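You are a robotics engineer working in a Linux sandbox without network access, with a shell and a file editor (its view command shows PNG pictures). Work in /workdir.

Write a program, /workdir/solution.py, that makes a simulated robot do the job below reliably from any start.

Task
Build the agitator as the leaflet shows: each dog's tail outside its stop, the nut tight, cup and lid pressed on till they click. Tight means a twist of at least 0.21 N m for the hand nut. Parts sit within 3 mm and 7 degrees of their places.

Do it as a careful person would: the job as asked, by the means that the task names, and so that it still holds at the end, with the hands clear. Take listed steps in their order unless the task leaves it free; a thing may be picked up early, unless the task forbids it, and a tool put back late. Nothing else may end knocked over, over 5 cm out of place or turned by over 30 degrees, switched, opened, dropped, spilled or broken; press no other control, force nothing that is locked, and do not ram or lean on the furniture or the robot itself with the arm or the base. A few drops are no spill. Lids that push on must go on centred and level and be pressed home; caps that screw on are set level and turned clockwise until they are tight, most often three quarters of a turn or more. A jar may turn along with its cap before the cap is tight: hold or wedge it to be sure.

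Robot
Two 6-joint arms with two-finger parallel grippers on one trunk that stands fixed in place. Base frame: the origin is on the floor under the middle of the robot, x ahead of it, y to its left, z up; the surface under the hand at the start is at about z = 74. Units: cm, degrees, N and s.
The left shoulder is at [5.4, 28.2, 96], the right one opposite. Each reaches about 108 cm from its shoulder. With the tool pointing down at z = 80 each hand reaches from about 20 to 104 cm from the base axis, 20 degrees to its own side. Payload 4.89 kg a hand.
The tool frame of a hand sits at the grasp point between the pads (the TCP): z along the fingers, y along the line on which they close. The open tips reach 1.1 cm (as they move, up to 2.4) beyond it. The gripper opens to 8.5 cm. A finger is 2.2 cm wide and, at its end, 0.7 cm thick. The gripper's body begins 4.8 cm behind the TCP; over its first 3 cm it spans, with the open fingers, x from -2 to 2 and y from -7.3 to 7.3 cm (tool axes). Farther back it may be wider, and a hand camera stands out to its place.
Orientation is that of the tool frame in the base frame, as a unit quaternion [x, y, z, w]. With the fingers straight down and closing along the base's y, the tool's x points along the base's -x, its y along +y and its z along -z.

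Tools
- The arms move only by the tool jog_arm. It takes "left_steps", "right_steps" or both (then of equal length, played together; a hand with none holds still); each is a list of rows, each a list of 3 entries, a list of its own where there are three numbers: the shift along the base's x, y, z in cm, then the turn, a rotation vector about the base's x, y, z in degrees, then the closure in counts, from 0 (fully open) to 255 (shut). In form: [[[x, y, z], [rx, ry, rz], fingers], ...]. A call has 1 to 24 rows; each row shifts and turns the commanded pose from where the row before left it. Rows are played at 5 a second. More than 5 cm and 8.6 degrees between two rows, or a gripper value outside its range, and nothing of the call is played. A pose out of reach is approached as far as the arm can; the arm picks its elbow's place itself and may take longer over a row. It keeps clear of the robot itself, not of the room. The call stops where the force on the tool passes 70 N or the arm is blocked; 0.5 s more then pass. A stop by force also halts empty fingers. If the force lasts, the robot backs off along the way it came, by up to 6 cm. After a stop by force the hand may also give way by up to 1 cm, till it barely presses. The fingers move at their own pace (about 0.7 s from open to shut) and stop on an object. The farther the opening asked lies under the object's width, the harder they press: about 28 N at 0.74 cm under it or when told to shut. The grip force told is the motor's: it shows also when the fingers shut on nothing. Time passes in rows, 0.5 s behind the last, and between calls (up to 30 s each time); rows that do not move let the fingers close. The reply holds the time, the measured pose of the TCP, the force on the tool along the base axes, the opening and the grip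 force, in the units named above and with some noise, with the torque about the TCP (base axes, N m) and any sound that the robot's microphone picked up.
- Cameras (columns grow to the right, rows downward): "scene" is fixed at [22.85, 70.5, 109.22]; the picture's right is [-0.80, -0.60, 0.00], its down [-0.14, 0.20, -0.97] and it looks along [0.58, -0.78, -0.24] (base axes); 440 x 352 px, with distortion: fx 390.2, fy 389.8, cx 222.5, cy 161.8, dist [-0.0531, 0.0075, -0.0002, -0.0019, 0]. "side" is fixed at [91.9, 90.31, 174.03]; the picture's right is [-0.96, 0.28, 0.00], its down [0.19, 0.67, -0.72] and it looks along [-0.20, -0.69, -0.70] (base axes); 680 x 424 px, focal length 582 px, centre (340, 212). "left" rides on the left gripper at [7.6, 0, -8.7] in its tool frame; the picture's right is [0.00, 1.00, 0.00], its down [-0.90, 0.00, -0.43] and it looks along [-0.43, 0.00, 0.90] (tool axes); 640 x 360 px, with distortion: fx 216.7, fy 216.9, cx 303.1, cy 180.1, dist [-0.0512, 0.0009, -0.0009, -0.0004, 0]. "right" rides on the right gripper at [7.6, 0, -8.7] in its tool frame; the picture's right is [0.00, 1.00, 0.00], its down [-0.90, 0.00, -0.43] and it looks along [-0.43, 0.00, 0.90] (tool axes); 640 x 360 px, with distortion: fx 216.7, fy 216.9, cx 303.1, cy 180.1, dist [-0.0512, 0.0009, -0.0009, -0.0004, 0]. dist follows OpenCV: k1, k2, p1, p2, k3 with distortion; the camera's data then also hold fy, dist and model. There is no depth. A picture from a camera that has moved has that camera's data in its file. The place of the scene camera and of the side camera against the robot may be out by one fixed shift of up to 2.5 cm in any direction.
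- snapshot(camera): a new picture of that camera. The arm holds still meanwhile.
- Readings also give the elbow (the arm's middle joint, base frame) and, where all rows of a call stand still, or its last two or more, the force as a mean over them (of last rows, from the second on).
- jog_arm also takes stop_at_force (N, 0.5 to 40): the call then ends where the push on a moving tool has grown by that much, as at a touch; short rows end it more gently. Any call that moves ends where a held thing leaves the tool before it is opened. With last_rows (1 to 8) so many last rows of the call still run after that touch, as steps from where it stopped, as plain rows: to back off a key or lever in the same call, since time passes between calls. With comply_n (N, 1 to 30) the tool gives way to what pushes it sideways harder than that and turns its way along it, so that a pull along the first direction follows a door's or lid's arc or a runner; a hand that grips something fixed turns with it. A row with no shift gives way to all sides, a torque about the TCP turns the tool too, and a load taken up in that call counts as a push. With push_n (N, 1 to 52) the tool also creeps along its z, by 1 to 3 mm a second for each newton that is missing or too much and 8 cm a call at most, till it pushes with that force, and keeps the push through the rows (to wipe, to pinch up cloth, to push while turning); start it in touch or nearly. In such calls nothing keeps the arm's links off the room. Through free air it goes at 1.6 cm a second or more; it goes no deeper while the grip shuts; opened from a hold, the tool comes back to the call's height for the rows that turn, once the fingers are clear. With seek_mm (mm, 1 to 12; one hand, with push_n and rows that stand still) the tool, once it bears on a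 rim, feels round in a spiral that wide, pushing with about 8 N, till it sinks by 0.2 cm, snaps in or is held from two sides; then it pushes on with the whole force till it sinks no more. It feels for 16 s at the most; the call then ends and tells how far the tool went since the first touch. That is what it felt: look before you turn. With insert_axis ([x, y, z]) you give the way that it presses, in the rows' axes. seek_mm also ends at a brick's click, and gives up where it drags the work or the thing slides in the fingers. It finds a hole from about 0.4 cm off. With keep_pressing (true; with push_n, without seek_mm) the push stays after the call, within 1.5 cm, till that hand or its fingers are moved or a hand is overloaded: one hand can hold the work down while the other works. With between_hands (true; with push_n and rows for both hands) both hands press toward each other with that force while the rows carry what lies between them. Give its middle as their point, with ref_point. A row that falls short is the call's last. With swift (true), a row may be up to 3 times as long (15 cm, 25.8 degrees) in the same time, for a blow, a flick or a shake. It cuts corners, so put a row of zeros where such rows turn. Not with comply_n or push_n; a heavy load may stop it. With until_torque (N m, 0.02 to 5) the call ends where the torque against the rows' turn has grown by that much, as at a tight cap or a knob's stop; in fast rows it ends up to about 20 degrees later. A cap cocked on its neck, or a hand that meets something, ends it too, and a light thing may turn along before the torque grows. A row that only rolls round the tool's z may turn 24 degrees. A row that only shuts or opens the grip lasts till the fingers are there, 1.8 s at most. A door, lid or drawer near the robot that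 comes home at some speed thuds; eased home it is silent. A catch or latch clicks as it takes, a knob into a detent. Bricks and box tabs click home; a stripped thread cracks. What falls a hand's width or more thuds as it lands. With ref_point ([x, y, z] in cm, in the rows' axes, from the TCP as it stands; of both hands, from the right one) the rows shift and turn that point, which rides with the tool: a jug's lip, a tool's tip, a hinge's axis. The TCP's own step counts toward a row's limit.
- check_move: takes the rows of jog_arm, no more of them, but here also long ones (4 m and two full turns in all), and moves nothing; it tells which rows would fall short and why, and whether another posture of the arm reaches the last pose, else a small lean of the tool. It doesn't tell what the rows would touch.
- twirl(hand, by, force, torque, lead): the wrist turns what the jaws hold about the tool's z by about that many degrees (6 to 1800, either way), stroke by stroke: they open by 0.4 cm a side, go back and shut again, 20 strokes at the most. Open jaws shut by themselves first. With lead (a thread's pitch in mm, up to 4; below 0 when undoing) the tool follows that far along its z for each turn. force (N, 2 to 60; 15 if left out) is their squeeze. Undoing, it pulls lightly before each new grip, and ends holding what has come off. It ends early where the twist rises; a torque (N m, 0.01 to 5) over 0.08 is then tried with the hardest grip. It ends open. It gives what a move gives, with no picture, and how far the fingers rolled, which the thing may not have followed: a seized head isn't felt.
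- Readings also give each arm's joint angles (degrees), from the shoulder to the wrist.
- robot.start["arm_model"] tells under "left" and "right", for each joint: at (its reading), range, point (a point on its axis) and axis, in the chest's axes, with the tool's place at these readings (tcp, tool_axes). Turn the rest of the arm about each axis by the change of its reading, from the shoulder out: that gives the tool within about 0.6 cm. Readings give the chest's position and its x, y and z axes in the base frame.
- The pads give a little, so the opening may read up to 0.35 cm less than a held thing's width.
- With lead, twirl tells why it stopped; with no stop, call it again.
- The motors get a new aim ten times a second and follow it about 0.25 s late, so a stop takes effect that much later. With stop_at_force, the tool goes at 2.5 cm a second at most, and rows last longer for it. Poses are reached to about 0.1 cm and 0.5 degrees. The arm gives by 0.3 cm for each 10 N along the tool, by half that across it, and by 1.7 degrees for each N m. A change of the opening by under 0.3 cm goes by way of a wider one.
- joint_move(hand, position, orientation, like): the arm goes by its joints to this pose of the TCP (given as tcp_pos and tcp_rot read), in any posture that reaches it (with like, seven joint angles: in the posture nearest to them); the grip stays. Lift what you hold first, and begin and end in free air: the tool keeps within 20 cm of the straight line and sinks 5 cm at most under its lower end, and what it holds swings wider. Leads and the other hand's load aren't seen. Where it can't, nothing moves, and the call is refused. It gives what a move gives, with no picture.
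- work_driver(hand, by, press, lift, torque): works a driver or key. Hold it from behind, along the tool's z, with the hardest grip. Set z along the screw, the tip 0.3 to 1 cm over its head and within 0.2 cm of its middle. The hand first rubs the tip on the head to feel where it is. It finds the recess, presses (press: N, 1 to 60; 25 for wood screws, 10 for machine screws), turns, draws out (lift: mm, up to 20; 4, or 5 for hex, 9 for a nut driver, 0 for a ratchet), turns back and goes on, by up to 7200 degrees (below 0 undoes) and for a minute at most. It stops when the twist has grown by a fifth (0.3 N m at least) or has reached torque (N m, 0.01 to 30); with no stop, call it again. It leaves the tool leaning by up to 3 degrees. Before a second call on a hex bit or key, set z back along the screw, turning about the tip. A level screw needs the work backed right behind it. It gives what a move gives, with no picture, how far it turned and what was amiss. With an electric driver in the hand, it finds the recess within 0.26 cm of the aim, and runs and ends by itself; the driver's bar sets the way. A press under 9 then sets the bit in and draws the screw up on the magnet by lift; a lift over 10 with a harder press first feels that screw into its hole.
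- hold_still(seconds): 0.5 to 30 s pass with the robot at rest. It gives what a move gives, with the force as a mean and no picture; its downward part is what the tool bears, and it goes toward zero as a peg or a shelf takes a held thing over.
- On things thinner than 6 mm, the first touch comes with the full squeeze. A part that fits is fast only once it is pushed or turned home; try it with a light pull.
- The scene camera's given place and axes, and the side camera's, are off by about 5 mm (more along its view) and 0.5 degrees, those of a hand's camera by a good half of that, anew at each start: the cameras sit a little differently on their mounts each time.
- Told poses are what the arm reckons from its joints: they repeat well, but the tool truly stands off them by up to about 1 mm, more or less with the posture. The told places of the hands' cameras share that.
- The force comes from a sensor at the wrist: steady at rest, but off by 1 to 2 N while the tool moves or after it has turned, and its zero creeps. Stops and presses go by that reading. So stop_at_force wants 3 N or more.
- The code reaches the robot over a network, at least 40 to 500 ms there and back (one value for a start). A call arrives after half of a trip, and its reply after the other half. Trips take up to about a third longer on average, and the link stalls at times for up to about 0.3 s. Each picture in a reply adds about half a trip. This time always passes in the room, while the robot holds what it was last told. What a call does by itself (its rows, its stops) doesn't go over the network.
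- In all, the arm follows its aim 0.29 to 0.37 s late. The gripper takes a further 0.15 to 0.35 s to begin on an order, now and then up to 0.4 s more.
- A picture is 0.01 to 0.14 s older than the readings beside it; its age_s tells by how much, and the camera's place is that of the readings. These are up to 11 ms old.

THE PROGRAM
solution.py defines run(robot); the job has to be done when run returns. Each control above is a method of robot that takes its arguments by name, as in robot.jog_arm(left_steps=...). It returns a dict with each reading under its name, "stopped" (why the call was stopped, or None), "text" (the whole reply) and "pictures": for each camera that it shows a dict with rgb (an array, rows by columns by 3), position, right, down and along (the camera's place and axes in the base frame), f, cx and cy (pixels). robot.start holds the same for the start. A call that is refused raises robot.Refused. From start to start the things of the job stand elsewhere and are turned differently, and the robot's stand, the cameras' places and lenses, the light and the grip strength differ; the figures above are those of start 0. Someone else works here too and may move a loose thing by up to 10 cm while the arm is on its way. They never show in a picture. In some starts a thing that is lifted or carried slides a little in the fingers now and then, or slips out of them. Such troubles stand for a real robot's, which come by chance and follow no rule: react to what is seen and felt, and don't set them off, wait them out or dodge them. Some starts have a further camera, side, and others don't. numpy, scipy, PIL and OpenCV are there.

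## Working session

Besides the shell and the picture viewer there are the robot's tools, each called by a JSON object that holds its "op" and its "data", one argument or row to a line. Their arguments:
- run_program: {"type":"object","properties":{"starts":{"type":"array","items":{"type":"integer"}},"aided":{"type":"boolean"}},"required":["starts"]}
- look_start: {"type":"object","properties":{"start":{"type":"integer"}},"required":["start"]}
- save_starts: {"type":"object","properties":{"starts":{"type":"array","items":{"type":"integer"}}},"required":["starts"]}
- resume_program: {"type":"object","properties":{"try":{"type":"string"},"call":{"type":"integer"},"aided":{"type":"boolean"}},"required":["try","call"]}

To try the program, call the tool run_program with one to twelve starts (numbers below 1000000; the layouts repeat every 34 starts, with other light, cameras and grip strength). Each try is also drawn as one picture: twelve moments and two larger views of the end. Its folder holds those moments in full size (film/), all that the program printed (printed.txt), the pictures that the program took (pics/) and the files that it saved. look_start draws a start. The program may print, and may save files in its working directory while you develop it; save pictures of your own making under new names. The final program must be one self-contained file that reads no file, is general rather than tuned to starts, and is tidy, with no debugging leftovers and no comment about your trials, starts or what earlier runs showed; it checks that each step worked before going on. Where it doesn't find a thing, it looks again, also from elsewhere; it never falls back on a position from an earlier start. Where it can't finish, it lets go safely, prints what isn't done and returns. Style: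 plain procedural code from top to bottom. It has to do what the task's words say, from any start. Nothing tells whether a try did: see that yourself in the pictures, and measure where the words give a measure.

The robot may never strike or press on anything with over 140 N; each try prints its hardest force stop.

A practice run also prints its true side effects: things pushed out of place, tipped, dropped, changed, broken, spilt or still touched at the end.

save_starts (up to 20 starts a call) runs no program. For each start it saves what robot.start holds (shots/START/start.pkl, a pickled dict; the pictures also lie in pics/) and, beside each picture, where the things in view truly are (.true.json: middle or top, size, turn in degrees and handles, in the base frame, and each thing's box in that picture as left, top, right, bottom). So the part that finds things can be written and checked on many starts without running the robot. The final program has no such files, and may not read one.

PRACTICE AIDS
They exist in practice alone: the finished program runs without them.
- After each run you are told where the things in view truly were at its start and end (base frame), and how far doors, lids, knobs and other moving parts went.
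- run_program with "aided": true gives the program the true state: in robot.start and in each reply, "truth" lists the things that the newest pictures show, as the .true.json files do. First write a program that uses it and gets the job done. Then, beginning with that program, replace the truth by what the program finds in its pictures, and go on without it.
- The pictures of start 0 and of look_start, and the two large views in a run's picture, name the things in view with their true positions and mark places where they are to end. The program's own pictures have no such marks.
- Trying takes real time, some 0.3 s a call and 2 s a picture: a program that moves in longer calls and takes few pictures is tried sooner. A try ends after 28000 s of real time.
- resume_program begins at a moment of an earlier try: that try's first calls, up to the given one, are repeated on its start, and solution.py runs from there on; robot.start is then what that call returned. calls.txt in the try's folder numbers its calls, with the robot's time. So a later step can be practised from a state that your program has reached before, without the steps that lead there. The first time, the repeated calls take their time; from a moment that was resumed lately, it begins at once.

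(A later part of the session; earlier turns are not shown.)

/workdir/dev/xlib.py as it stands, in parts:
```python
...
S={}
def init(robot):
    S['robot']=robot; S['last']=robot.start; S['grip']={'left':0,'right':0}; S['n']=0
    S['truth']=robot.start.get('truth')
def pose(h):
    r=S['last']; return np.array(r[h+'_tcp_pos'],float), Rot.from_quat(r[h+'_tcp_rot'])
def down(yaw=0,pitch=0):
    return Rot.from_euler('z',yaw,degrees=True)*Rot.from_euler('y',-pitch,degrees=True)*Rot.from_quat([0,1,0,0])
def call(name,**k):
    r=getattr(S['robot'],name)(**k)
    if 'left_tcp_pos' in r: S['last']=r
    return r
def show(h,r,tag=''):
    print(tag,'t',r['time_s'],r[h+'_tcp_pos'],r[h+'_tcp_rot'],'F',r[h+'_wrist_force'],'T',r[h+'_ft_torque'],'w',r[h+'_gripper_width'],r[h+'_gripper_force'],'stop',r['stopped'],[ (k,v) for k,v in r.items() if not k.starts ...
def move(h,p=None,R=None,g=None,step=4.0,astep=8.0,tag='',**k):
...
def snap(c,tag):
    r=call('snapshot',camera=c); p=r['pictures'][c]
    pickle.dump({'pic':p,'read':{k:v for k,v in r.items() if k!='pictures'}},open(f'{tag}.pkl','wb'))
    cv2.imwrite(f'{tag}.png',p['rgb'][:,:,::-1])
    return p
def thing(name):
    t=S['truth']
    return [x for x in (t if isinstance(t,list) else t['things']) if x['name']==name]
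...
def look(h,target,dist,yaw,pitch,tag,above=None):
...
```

{"op": "run_program", "data": {
  "starts": [0],
  "aided": true
}}

```text
start 0: the program ran to its end; ended at 84 s after 67 calls; force stops 0; side effects: none; picture: runs/005_start0/film.png
truly, at the start (base frame, cm): agitator base middle [82.8, -3.6, 86.8], turned -92.0 degrees; thrust ring middle [72.4, 15.2, 75.3], turned -92.0 degrees; auger middle [93.0, 27.3, 79.7], turned -91.0 degrees; dog cam middle [71.8, -27.4, 75.7], turned 166.0 degrees; drive dog middle [65.7, -33.7, 75.8], turned 94.0 degrees; drive dog middle [72.5, -41.2, 75.8], turned -54.0 degrees; drive dog middle [69.5, -34.5, 75.8], turned -10.0 degrees; drive dog middle [83.0, -47.0, 75.8], turned 165.0 degrees; retainer disc middle [71.1, 25.0, 76.0], turned 134.0 degrees; hand nut middle [72.1, 36.0, 75.7], turned 169.0 degrees; softener cup middle [86.3, -24.6, 79.1], turned 174.0 degrees; cup lid middle [84.9, -36.8, 76.1], turned 0.0 degrees
truly, at the end (base frame, cm): agitator base middle [82.8, -3.6, 86.8], turned -92.0 degrees; thrust ring middle [72.4, 15.2, 75.3], turned -92.0 degrees; auger middle [93.0, 27.3, 79.7], turned -91.0 degrees; dog cam middle [71.8, -27.4, 75.7], turned 166.0 degrees; drive dog middle [65.7, -33.7, 75.8], turned 94.0 degrees; drive dog middle [72.5, -41.2, 75.8], turned -54.0 degrees; drive dog middle [69.5, -34.5, 75.8], turned -10.0 degrees; drive dog middle [83.0, -47.0, 75.8], turned 165.0 degrees; retainer disc middle [71.1, 25.0, 76.0], turned 134.0 degrees; hand nut middle [72.1, 36.0, 75.7], turned 169.0 degrees; softener cup middle [86.3, -24.6, 79.1], turned 174.0 degrees; cup lid middle [84.9, -36.8, 76.1], turned 0.0 degrees; agitator kit board middle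 [90.8, -3.8, 74.9], turned -92.0 degrees; leaflet middle [107.3, -26.8, 88.2], turned -92.0 degrees
-0.2] T [0.18, 0.02, 0.09] w 8.52 0.1 stop None [] []
move  t 52.1 [71.41, 15.12, 94.89] [-0.003, 0.976, -0.002, 0.22] F [0.5, -1.7, -0.6] T [0.25, 0.03, 0.11] w 8.52 0.1 stop None [] []
move  t 54.1 [73.96, 25.06, 95.1] [0.001, 0.982, 0.0, -0.19] F [-2.1, 1.3, -0.2] T [-0.2, -0.28, 0.06] w 8.52 0.0 stop None [] []
move disc_top t 55.8 [74.01, 25.04, 80.01] [0.001, 0.981, 0.0, -0.192] F [-1.3, 2.1, -0.3] T [-0.3, -0.15, 0.11] w 8.52 0.1 stop None [] []
move disc_b t 58.0 [70.1, 24.97, 80.86] [-0.002, 0.976, -0.001, 0.216] F [-0.5, -1.2, 0.3] T [0.18, -0.07, 0.08] w 8.52 0.1 stop None [] []
move  t 59.8 [70.12, 24.99, 95.0] [-0.002, 0.976, -0.001, 0.217] F [-0.6, -1.2, -0.5] T [0.16, -0.1, 0.08] w 8.52 0.1 stop None [] []
move  t 61.9 [74.98, 36.02, 95.03] [0.001, 0.982, -0.001, -0.189] F [-1.4, 1.5, 0.2] T [-0.23, -0.21, 0.07] w 8.52 0.0 stop None [] []
move nut_top t 63.5 [74.97, 36.01, 79.71] [0.001, 0.981, 0.0, -0.193] F [-1.5, 1.9, 0.6] T [-0.28, -0.24, 0.09] w 8.52 0.2 stop None [] []
move nut_b t 65.7 [71.12, 36.01, 80.63] [0.001, 0.976, 0.003, 0.217] F [0.6, -0.4, -0.3] T [0.07, 0.06, 0.03] w 8.52 0.0 stop None [] []
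move  t 67.7 [71.04, 35.94, 97.91] [0.0, 0.976, 0.001, 0.216] F [-0.6, -1.6, -0.7] T [0.22, -0.11, 0.11] w 8.52 0.0 stop None [] []
move  t 69.8 [88.71, 29.84, 97.86] [0.0, 0.996, 0.001, -0.087] F [-1.2, 1.3, 0.1] T [-0.19, -0.18, 0.04] w 8.52 0.1 stop None [] []
move aug_top t 70.9 [88.65, 29.88, 97.71] [0.0, 0.996, 0.001, -0.088] F [-1.1, 0.6, 0.5] T [-0.12, -0.18, 0.02] w 8.52 0.1 stop None [] []
move aug_a t 72.6 [92.77, 27.34, 87.82] [0.0, 0.996, 0.0, 0.086] F [0.0, -0.1, 0.3] T [0.01, 0.0, 0.01] w 8.52 0.1 stop None [] []
move aug_b t 74.4 [87.1, 27.32, 85.74] [0.0, 0.94, -0.003, 0.34] F [0.2, -1.9, -0.5] T [0.25, -0.03, 0.19] w 8.52 0.0 stop None [] []
move  t 76.7 [87.1, 27.23, 107.94] [0.0, 0.941, -0.002, 0.34] F [0.6, -1.6, -0.9] T [0.21, -0.01, 0.15] w 8.52 0.1 stop None [] []
move  t 79.0 [86.29, 10.17, 107.99] [-0.001, 0.999, 0.001, 0.039] F [-0.9, -0.1, 0.1] T [0.01, -0.12, 0.02] w 8.52 0.1 stop None [] []
move base_top t 80.1 [86.16, 9.98, 107.79] [-0.001, 0.999, -0.002, 0.034] F [-1.1, -0.3, -0.2] T [0.04, -0.16, 0.02] w 8.52 0.0 stop None [] []
move base_a t 82.0 [82.02, -3.57, 100.67] [0.002, 0.991, 0.002, 0.131] F [-0.3, -0.3, -0.8] T [0.05, -0.08, 0.03] w 8.52 0.0 stop None [] []
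move base_b t 84.0 [74.56, -3.68, 96.59] [0.001, 0.887, -0.005, 0.462] F [1.5, -2.4, -0.7] T [0.25, 0.03, 0.32] w 8.52 0.0 stop None [] []
```

```bash
cd /workdir; cat > crop.py <<'E'
import sys,cv2,numpy as np
# crop.py out cols scale x0 y0 w h files...
out=sys.argv[1]; cols=int(sys.argv[2]); sc=float(sys.argv[3]); x0,y0,w,h=map(int,sys.argv[4:8]); files=sys.argv[8:]
ims=[]
for f in files:
    i=cv2.imread(f)[y0:y0+h,x0:x0+w].astype(np.float32)
    i=255*np.clip(i/np.percentile(i,99.7),0,1)**0.7
    i=cv2.resize(i.astype(np.uint8),None,fx=sc,fy=sc,interpolation=cv2.INTER_CUBIC)
    cv2.putText(i,f.split('/')[-1],(3,14),0,0.5,(0,255,255),1); ims.append(i)
while len(ims)%cols: ims.append(np.zeros_like(ims[0]))
cv2.imwrite(out,np.vstack([np.hstack(ims[r:r+cols]) for r in range(0,len(ims),cols)]))
E
R=runs/005_start0; python3 crop.py m.png 3 3 203 80 200 200 $R/{l4,l5,l6,cam_top,cam_a,cam_b,cam_c,dog_top,dog_b}.png
```

```text
(no output)
```

View /workdir/m.png

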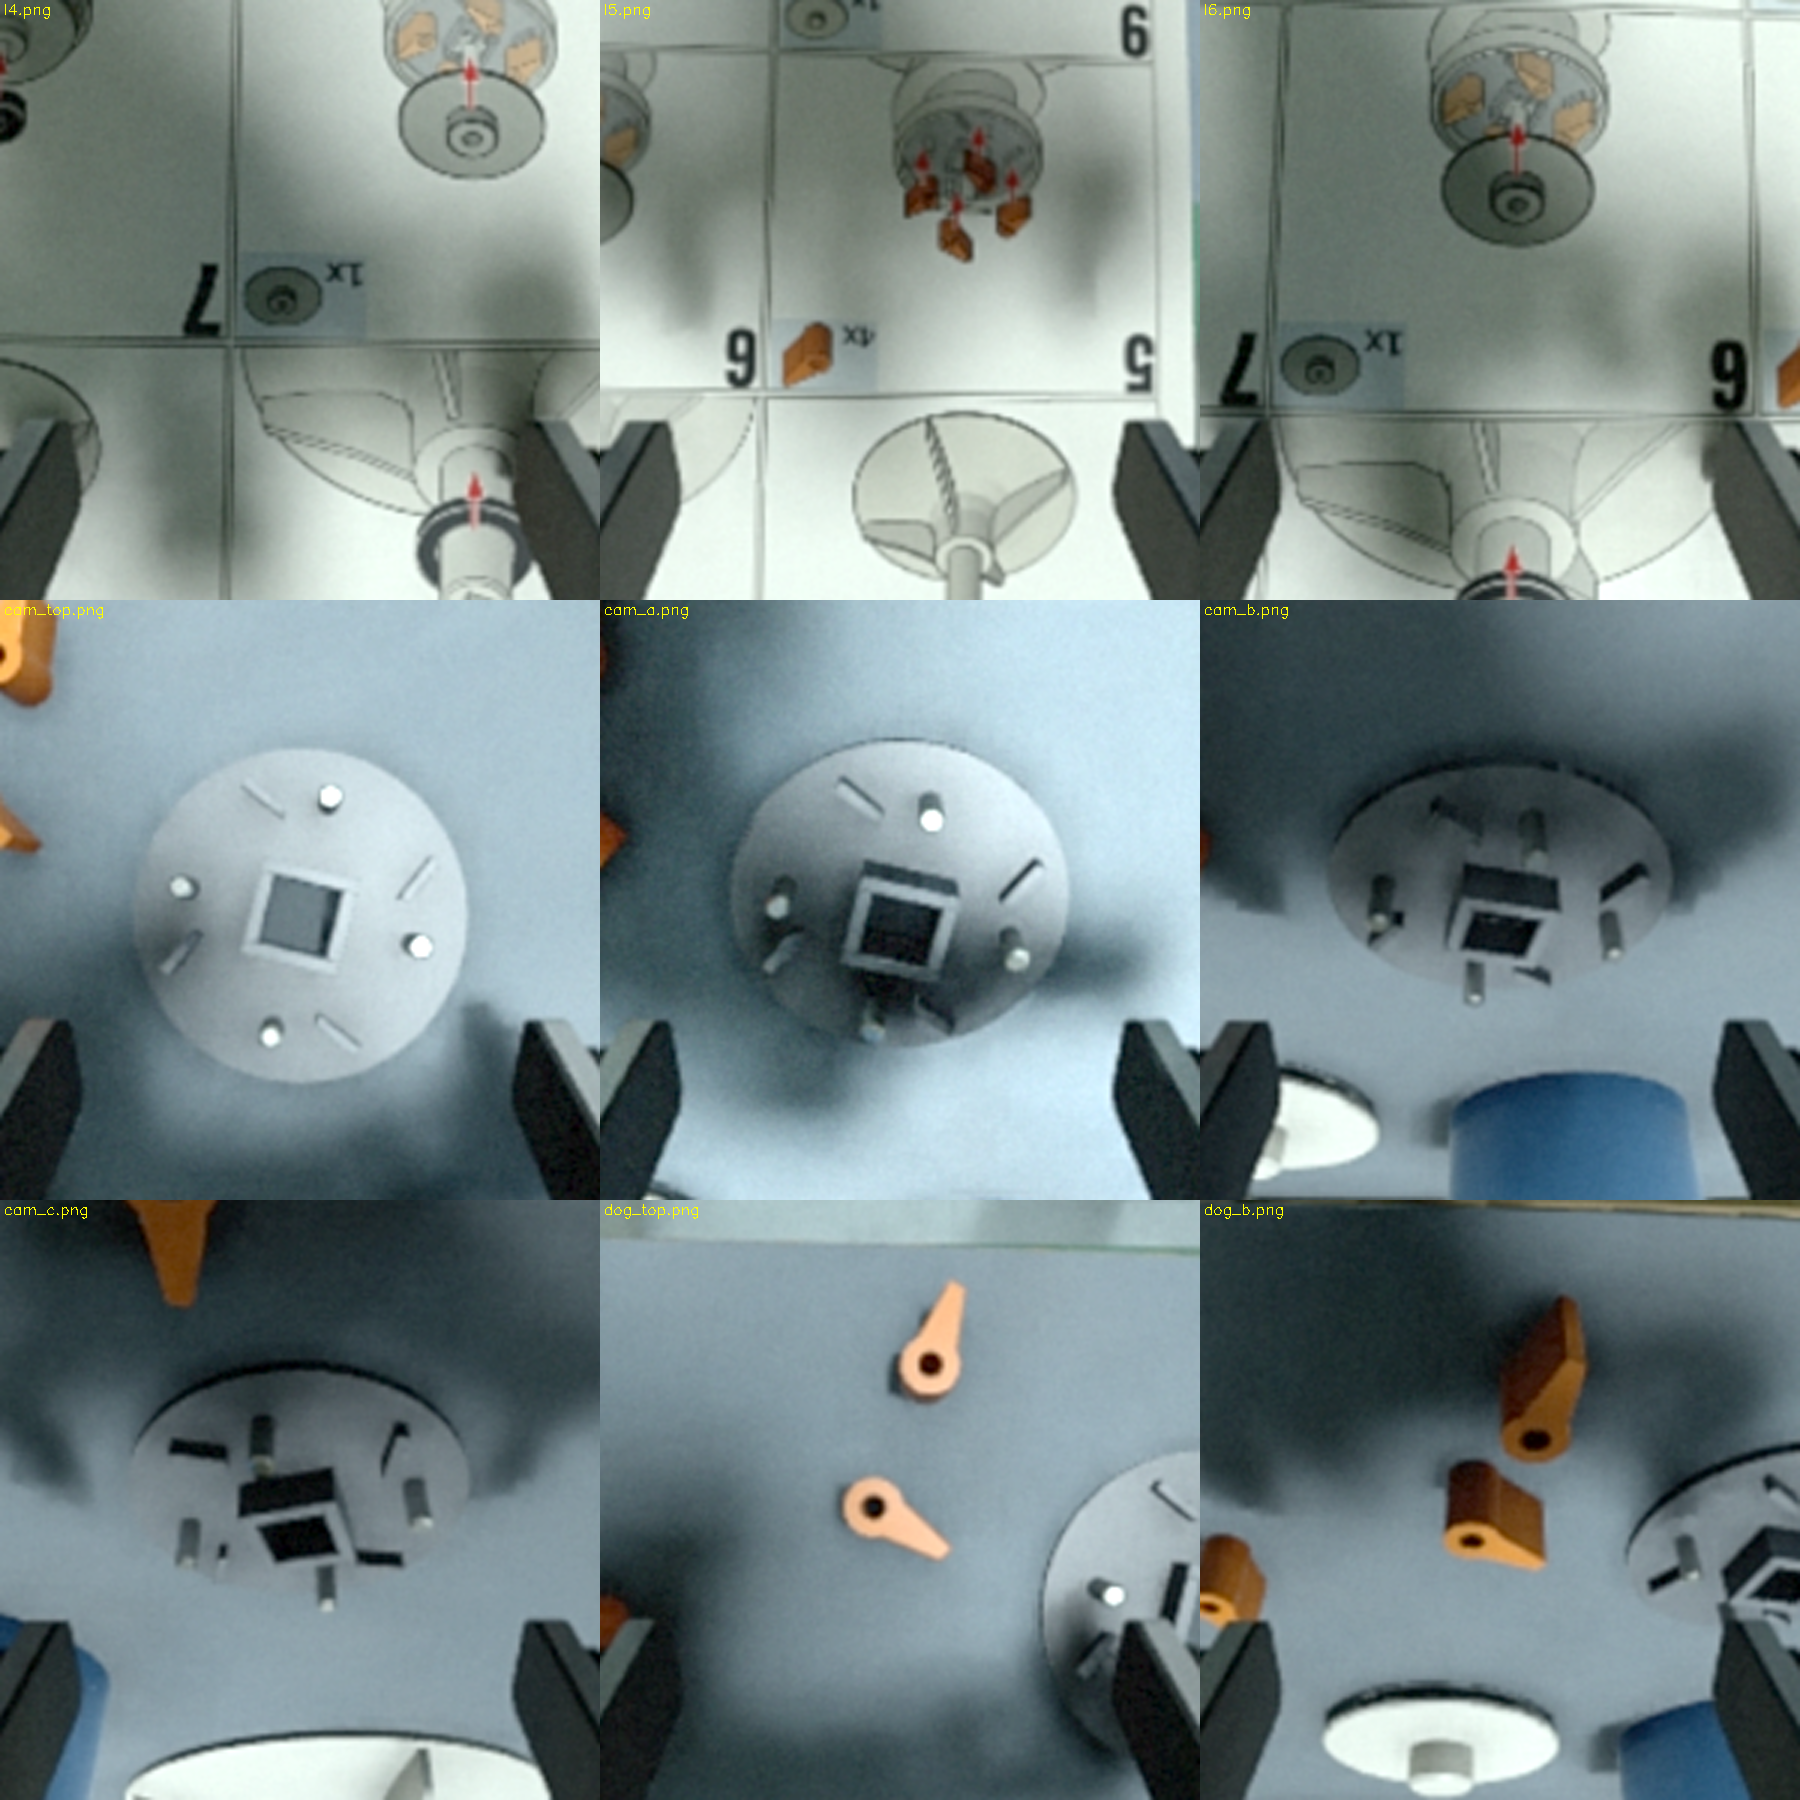

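```bash
cd /workdir; R=runs/005_start0; python3 crop.py m.png 4 2 183 60 240 240 $R/{ring_top,ring_b,disc_top,disc_b,nut_top,nut_b,aug_a,aug_b,lid,cup,base_a,base_b}.png
```

```text
(no output)
```

View /workdir/m.png

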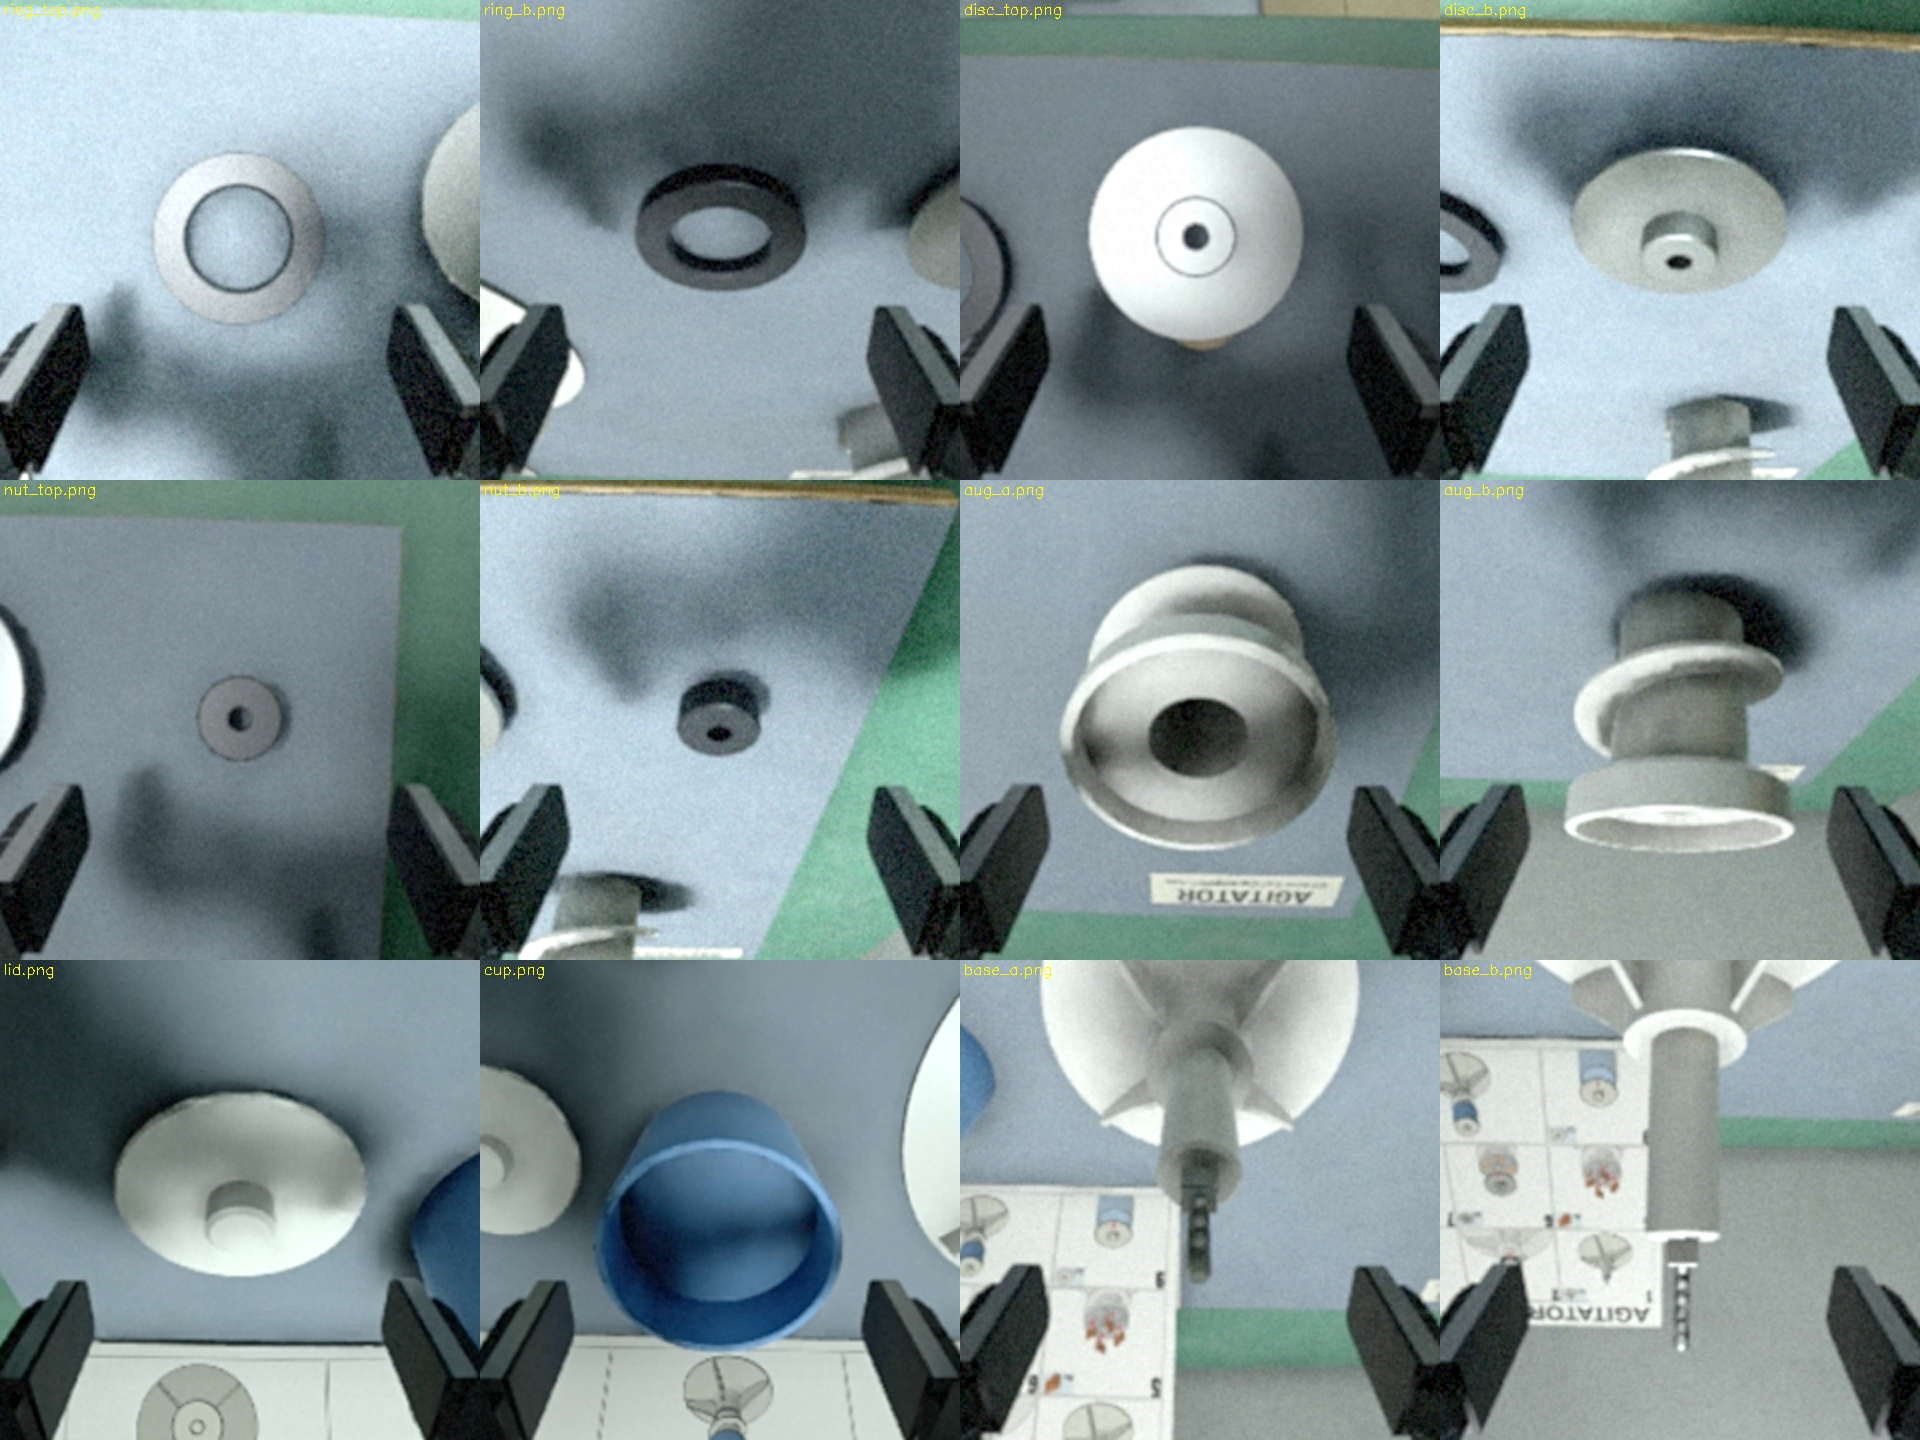

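```bash
cd /workdir; python3 - <<'E'
import json,glob,numpy as np,cv2
for s in range(34):
    for f in glob.glob(f'shots/{s}/pics/*.true.json'):
        b=[t for t in json.load(open(f))['things'] if t['name']=='agitator base']
        if b:
            c=np.array(b[0]['centre'][:2]); print(s,c,'L %.1f R %.1f'%(np.linalg.norm(c-[6,42]),np.linalg.norm(c-[6,-42])),end=' | ' if s%3!=2 else '\n'); break
print()
for f in ['runs/005_start0/film.png']+sorted(glob.glob('runs/005_start0/film/*'))[:2]: print(f,cv2.imread(f).shape)
import pickle
for s in range(34):
    d=pickle.load(open(f'shots/{s}/start.pkl','rb'))
    print(s,[(c,p['rgb'].shape[:2],p['f'],p['cx'],p['cy']) for c,p in d['pictures'].items() if c in('left','scene')],d['pictures']['left']['dist'][:2],d['pictures']['right']['f'],d['arm_model']['left']['point'][0],d['left_tcp_rot']) if s%4==0 else None
E
```

```text
0 [82.8 -3.6] L 89.3 R 85.9 | 1 [84.7  0.4] L 89.0 R 89.4 | 2 [78.7 -6.3] L 87.3 R 81.0
3 [81.  -0.5] L 86.2 R 85.7 | 4 [80.8  0.5] L 85.5 R 86.0 | 5 [ 82.6 -15.4] L 95.7 R 81.1
6 [86.3 -6.4] L 93.8 R 87.8 | 7 [83.8 -1.8] L 89.3 R 87.6 | 8 [86.7 -7.3] L 94.6 R 87.8
9 [86.3 -4.4] L 92.7 R 88.7 | 10 [81.1 -5.3] L 88.8 R 83.6 | 11 [78.1 -1. ] L 83.9 R 82.9
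12 [78.7  5.9] L 81.2 R 87.1 | 13 [81.4  2.2] L 85.3 R 87.4 | 14 [79.6 -1.7] L 85.6 R 83.9
15 [85.6 -4. ] L 91.9 R 88.2 | 16 [78.3 -1.3] L 84.3 R 83.0 | 17 [79. -8.] L 88.5 R 80.5
18 [87.2  2.9] L 90.1 R 92.8 | 19 [86.7  5. ] L 88.8 R 93.4 | 20 [78.5  1.1] L 83.2 R 84.3
21 [78.8 -9.7] L 89.3 R 79.6 | 22 [ 79.8 -11.3] L 91.0 R 79.9 | 23 [85.2  4.7] L 87.5 R 91.9
24 [88.3 -9.3] L 97.0 R 88.6 | 25 [83.4 -4.4] L 90.2 R 86.0 | 26 [81.2 -0.6] L 86.4 R 85.8
27 [ 78.6 -13.7] L 91.5 R 77.9 | 28 [79.4  9.6] L 80.2 R 89.7 | 29 [79.7  6.1] L 82.0 R 88.0
30 [80.6 -0.5] L 85.9 R 85.4 | 31 [80.7  2.4] L 84.5 R 86.9 | 32 [52.1 62.8] L 50.6 R 114.5
33 [85.1 -7. ] L 93.0 R 86.5 | 
runs/005_start0/film.png (1000, 1280, 3)
runs/005_start0/film/00_0s.png (400, 640, 3)
runs/005_start0/film/01_6s.png (400, 640, 3)
0 [('scene', (352, 440), 390.2, 222.5, 161.8), ('left', (360, 640), 216.7, 303.1, 180.1)] [-0.0512  0.0009] 216.7 [6.0, 42.0, 0.0] [0.0, 1.0, 0.0, 0.0]
4 [('scene', (352, 440), 432.2, 222.5, 161.8), ('left', (360, 640), 216.7, 303.1, 180.1)] [-0.0512  0.0009] 216.7 [6.0, 42.0, 0.0] [0.0, 1.0, 0.0, 0.0]
8 [('scene', (352, 440), 382.3, 222.5, 161.8), ('left', (360, 640), 216.7, 303.1, 180.1)] [-0.0512  0.0009] 216.7 [6.0, 42.0, 0.0] [0.0, 1.0, 0.0, 0.001]
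12 [('scene', (352, 440), 439.1, 222.5, 161.8), ('left', (360, 640), 216.7, 303.1, 180.1)] [-0.0512  0.0009] 216.7 [6.0, 42.0, 0.0] [0.0, 1.0, 0.0, 0.0]
16 [('scene', (352, 440), 375.0, 222.5, 161.8), ('left', (360, 640), 216.7, 303.1, 180.1)] [-0.0512  0.0009] 216.7 [6.0, 42.0, 0.0] [-0.001, 1.0, 0.002, 0.0]
20 [('scene', (352, 440), 450.4, 222.5, 161.8), ('left', (360, 640), 216.7, 303.1, 180.1)] [-0.0512  0.0009] 216.7 [6.0, 42.0, 0.0] [0.0, 1.0, 0.0, 0.0]
24 [('scene', (352, 440), 459.8, 222.5, 161.8), ('left', (360, 640), 216.7, 303.1, 180.1)] [-0.0512  0.0009] 216.7 [6.0, 42.0, 0.0] [0.0, 1.0, 0.0, 0.0]
28 [('scene', (352, 440), 433.4, 222.5, 161.8), ('left', (360, 640), 216.7, 303.1, 180.1)] [-0.0512  0.0009] 216.7 [6.0, 42.0, 0.0] [0.0, 1.0, 0.0, 0.0]
32 [('scene', (352, 440), 473.5, 222.5, 161.8), ('left', (360, 640), 216.7, 303.1, 180.1)] [-0.0512  0.0009] 216.7 [6.0, 42.0, 0.0] [0.0, 1.0, 0.0, 0.0]
```

View /workdir/runs/005_start0/film.png

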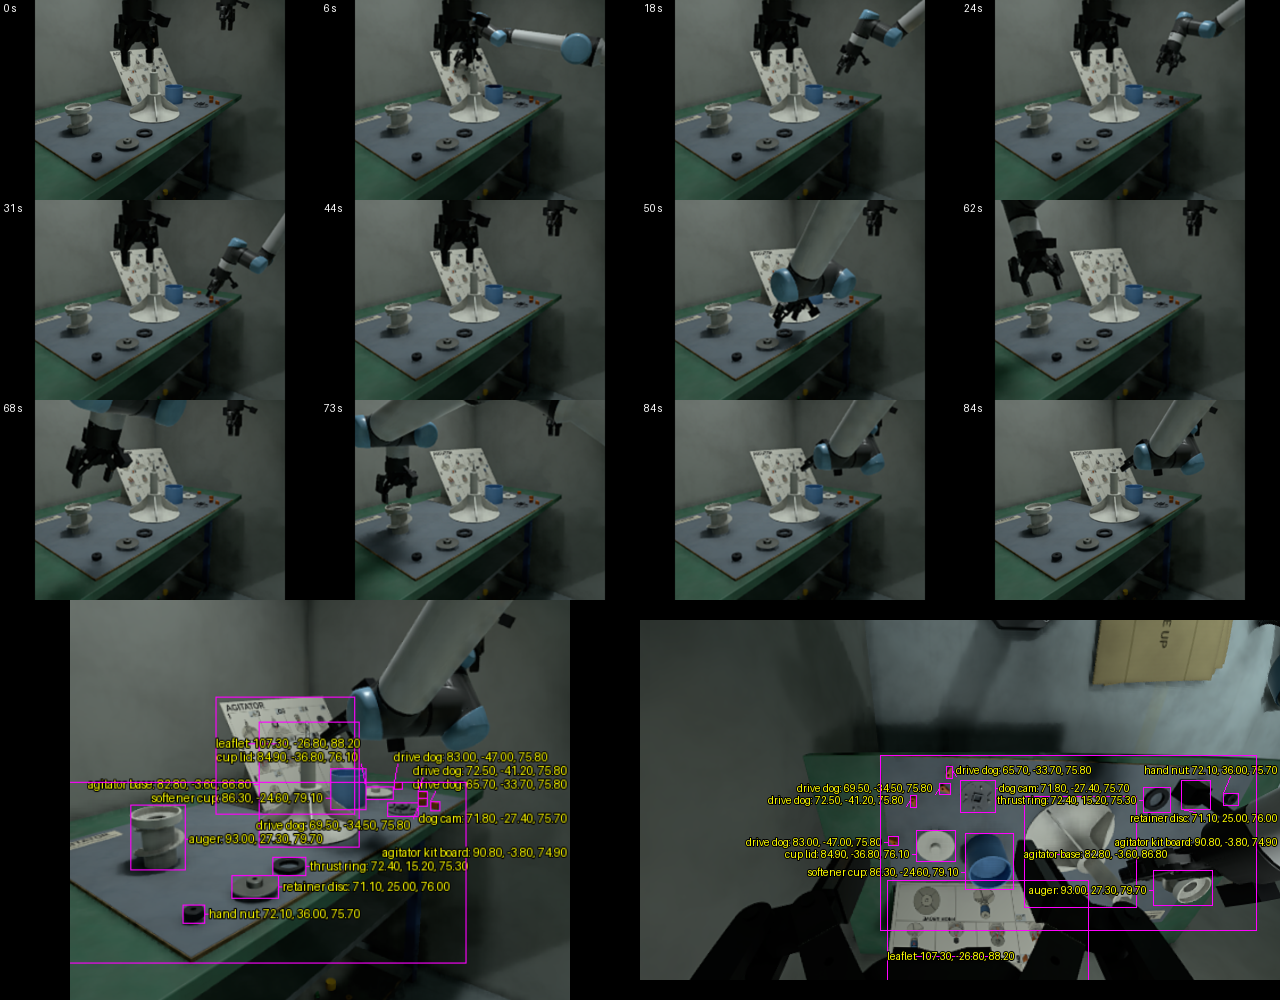

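```bash
cd /workdir; cat >> dev/xlib.py <<'E'
def grip(h,g,n=5):
    S['grip'][h]=g
    r=call('jog_arm',**{h+'_steps':[[[0,0,0],[0,0,0],g]]*n}); show(h,r,f'grip {g}'); return r
def rel(h,d,step=4.0,**k):
    p,R=pose(h); return move(h,p+np.array(d,float),R,step=step,**k)
E
cat > dev/x1.py <<'E'
def run(robot):
    init(robot)
    h='right'
    b=np.array(thing('agitator base')[0]['centre']); b[2]=0
    move(h,[66,-20,108],down(20,30))
    for g in (40,80,120,160,200,220,240,255,0): grip(h,g)
    look(h,b+[0,0,94],19,0,64.5,'post_h0')
    look(h,b+[0,0,86],20,0,58,'post_h1')
    look(h,b+[0,0,94],19,45,64.5,'post_h2',above=104)
    look(h,b+[0,0,95],15,25,5,'post_t',above=104)
    move(h,b+[-10,0,104],down(0,45),g=255)
    move(h,b+[-6,0,90],down(0,45))
    r=move(h,b+[-1,0,90],down(0,45),step=0.3,stop_at_force=8); print(r['text'])
    r=call('hold_still',seconds=0.5); show(h,r)
    r=rel(h,[0.3,0,0],step=0.1)
    rel(h,[-6,0,0]); snap(h,'after'); print(S['last']['truth'])
    move(h,[62,-25,104],down(0,0),g=0)
    # touch the mat with closed / half open fingers
    move(h,[66,-15,82],down(0,0),g=255)
    r=rel(h,[0,0,-7],step=0.3,stop_at_force=4); r=call('hold_still',seconds=0.5); show(h,r)
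    rel(h,[0,0,3],g=160); grip(h,160)
    r=rel(h,[0,0,-7],step=0.3,stop_at_force=4); r=call('hold_still',seconds=0.5); show(h,r)
    rel(h,[0,0,3],g=80); grip(h,80)
    r=rel(h,[0,0,-7],step=0.3,stop_at_force=4); r=call('hold_still',seconds=0.5); show(h,r)
    rel(h,[0,0,3],g=0); grip(h,0)
    r=rel(h,[0,0,-7],step=0.3,stop_at_force=4); r=call('hold_still',seconds=0.5); show(h,r)
    rel(h,[0,0,15])
    # lid
    def pick(h,c,z,g0,yaw=0):
        p,_=pose(h)
        move(h,[c[0],c[1],max(p[2],92)],down(yaw,0),g=g0); move(h,[c[0],c[1],z+2]); move(h,[c[0],c[1],z],step=1); grip(h,255); snap(h,'held%d'%S['n']); S['n']+=1; rel(h,[0,0,14]); 
    def put(h,c,z,g0,yaw=0):
        move(h,[c[0],c[1],95],down(yaw,0)); move(h,[c[0],c[1],z+2]); move(h,[c[0],c[1],z+0.03],step=1); grip(h,g0); rel(h,[0,0,16])
    P=np.array([58,-8,106.])
    look('left',P+[0,0,-2],24,-90,75,'x')
    c=thing('cup lid')[0]['centre']; pick(h,c,78.7,100); move(h,[70,-30,106]); move(h,P,down(0,0)); snap('left','u_lid'); move(h,P,down(90,-35)); snap('left','u_lid2'); move(h,[70,-30,106],down(0,0)); put(h,c,78.7,100)
    c=np.array(thing('softener cup')[0]['centre'])+[0,-4.55,0]; pick(h,c,83.5,170); move(h,[70,-30,110]); move(h,P+[0,-3,6],down(0,0)); snap('left','u_cup'); move(h,P+[0,-4,2],Rot.from_euler('x',50,degrees=True)*down(0,0)); snap('left','u_cup2'); move(h,[70,-30,110],down(0,0)); put(h,c,83.5,170)
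    c=thing('dog cam')[0]['centre']; pick(h,c,78.0,165,-14); move(h,[70,-30,106]); move(h,P,down(0,0)); snap('left','u_cam'); move(h,P,down(90,-35)); snap('left','u_cam2'); move(h,[70,-30,106],down(0,0)); put(h,c,78.0,165,-14)
    move('left',[60,25,104],down(0,0))
    look('right',P+[0,16,-2],24,90,75,'x')
    P=P+[0,16,0]; h='left'
    c=thing('retainer disc')[0]['centre']; pick(h,c,78.5,100); move(h,[65,25,106]); move(h,P,down(0,0)); snap('right','u_disc'); move(h,P,down(-90,-35)); snap('right','u_disc2'); move(h,[65,25,106],down(0,0)); put(h,c,78.5,100)
    c=thing('hand nut')[0]['centre']; pick(h,c,77.6,100); move(h,[65,25,106]); move(h,P,down(0,0)); snap('right','u_nut'); move(h,P,down(-90,-35)); snap('right','u_nut2'); move(h,[65,25,106],down(0,0)); put(h,c,77.6,100)
E
cat dev/xlib.py dev/x1.py > solution.py
```

```text
(no output)
```

{"op": "run_program", "data": {
  "starts": [0],
  "aided": true
}}

```text
start 0: the program ran to its end; ended at 236 s after 136 calls; force stops 0; side effects: none; picture: runs/006_start0/film.png
truly, at the start (base frame, cm): agitator base middle [82.8, -3.6, 86.8], turned -92.0 degrees; thrust ring middle [72.4, 15.2, 75.3], turned -92.0 degrees; auger middle [93.0, 27.3, 79.7], turned -91.0 degrees; dog cam middle [71.8, -27.4, 75.7], turned 166.0 degrees; drive dog middle [65.7, -33.7, 75.8], turned 94.0 degrees; drive dog middle [72.5, -41.2, 75.8], turned -54.0 degrees; drive dog middle [69.5, -34.5, 75.8], turned -10.0 degrees; drive dog middle [83.0, -47.0, 75.8], turned 165.0 degrees; retainer disc middle [71.1, 25.0, 76.0], turned 134.0 degrees; hand nut middle [72.1, 36.0, 75.7], turned 169.0 degrees; softener cup middle [86.3, -24.6, 79.1], turned 174.0 degrees; cup lid middle [84.9, -36.8, 76.1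], turned 0.0 degrees
truly, at the end (base frame, cm): agitator base middle [86.2, -3.6, 86.8], turned -93.0 degrees; thrust ring middle [72.4, 15.2, 75.3], turned -92.0 degrees; auger middle [93.0, 27.3, 79.7], turned -91.0 degrees; dog cam middle [71.8, -27.4, 75.7], turned 166.0 degrees; drive dog middle [65.7, -33.7, 75.8], turned 94.0 degrees; drive dog middle [72.5, -41.2, 75.8], turned -54.0 degrees; drive dog middle [69.5, -34.5, 75.8], turned -10.0 degrees; drive dog middle [83.0, -47.0, 75.8], turned 165.0 degrees; retainer disc middle [71.0, 25.0, 76.0], turned 135.0 degrees; hand nut middle [72.0, 36.1, 75.7], turned 169.0 degrees; softener cup middle [86.2, -24.7, 79.1], turned 176.0 degrees; cup lid middle [84.9, -36.9, 76.1], turned 0.0 degrees; agitator kit board middle [90.8, -3.8, 74.9], turned -92.0 degrees
2, 1.0, 0.001, -0.001] F [-1.8, 0.7, 0.3] T [-0.12, -0.26, 0.02] w 2.56 27.1 stop None [] []
move  t 202.3 [71.14, 25.0, 80.57] [-0.003, 1.0, 0.001, -0.001] F [-1.2, 0.1, 0.4] T [-0.04, -0.18, 0.01] w 2.56 27.8 stop None [] []
move  t 203.8 [71.06, 24.96, 78.52] [-0.003, 1.0, 0.001, -0.001] F [-1.1, -0.4, 0.6] T [-0.03, -0.09, 0.01] w 2.56 28.0 stop None [] []
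grip 100 t 206.2 [71.06, 24.97, 78.52] [-0.003, 1.0, 0.001, -0.001] F [-0.4, 0.0, -0.4] T [-0.01, -0.07, 0.01] w 5.16 0.1 stop None [] []
move  t 207.8 [71.1, 25.01, 94.44] [-0.003, 1.0, 0.001, 0.0] F [-0.9, 0.9, -0.4] T [-0.14, -0.11, 0.0] w 5.16 0.0 stop None [] []
move  t 209.2 [72.06, 35.98, 94.48] [0.002, 1.0, 0.0, 0.0] F [-0.7, 1.3, -0.1] T [-0.19, -0.12, 0.01] w 5.16 0.1 stop None [] []
move  t 210.8 [72.14, 36.03, 79.63] [0.002, 1.0, 0.001, -0.001] F [-1.8, 0.3, 0.0] T [-0.07, -0.27, 0.01] w 5.16 0.0 stop None [] []
move  t 212.3 [72.11, 36.01, 77.53] [0.002, 1.0, 0.002, -0.001] F [-0.8, 0.1, 0.2] T [-0.04, -0.12, 0.0] w 5.16 0.1 stop None [] []
grip 255 t 214.5 [72.12, 36.02, 77.54] [0.002, 1.0, 0.002, -0.001] F [-0.9, 0.4, 0.1] T [-0.09, -0.14, 0.0] w 2.76 27.9 stop None [] []
move  t 216.3 [72.06, 35.97, 91.58] [0.002, 1.0, -0.001, -0.001] F [-0.7, 0.3, -0.6] T [-0.05, -0.1, -0.01] w 2.76 28.4 stop None [] []
move  t 218.1 [65.03, 25.09, 105.96] [0.002, 1.0, -0.001, -0.001] F [-1.2, 0.7, -0.6] T [-0.13, -0.16, 0.0] w 2.76 27.8 stop None [] []
move  t 219.9 [58.02, 7.94, 105.95] [0.002, 1.0, -0.001, -0.002] F [-0.9, 0.3, -0.3] T [-0.06, -0.13, -0.01] w 2.76 27.6 stop None [] []
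move  t 223.4 [58.02, 7.92, 106.03] [0.673, 0.676, 0.214, -0.211] F [-3.7, 1.4, -3.8] T [0.06, -0.5, -0.22] w 2.76 28.2 stop None [] []
move  t 226.8 [64.94, 24.96, 106.01] [0.003, 1.0, 0.0, 0.003] F [-0.9, -0.8, 0.3] T [0.1, -0.13, -0.01] w 2.76 28.0 stop None [] []
move  t 228.7 [72.14, 36.01, 95.08] [-0.002, 1.0, 0.0, 0.001] F [-1.8, 0.7, -0.7] T [-0.12, -0.27, 0.0] w 2.76 27.8 stop None [] []
move  t 230.3 [72.11, 36.0, 79.58] [-0.002, 1.0, 0.0, 0.001] F [-0.9, 0.6, -0.6] T [-0.09, -0.14, 0.01] w 2.76 27.9 stop None [] []
move  t 231.5 [72.06, 36.06, 77.58] [-0.002, 1.0, 0.0, 0.001] F [-1.2, 0.7, -0.4] T [-0.12, -0.17, 0.01] w 2.76 27.2 stop None [] []
grip 100 t 233.9 [72.06, 36.05, 77.58] [-0.002, 1.0, 0.0, 0.001] F [-1.3, 0.1, 0.4] T [-0.03, -0.18, 0.01] w 5.16 0.1 stop None [] []
move  t 235.5 [72.03, 36.05, 93.55] [-0.002, 1.0, 0.0, 0.002] F [-1.2, -0.1, -0.7] T [0.0, -0.17, 0.01] w 5.16 0.0 stop None [] []
```

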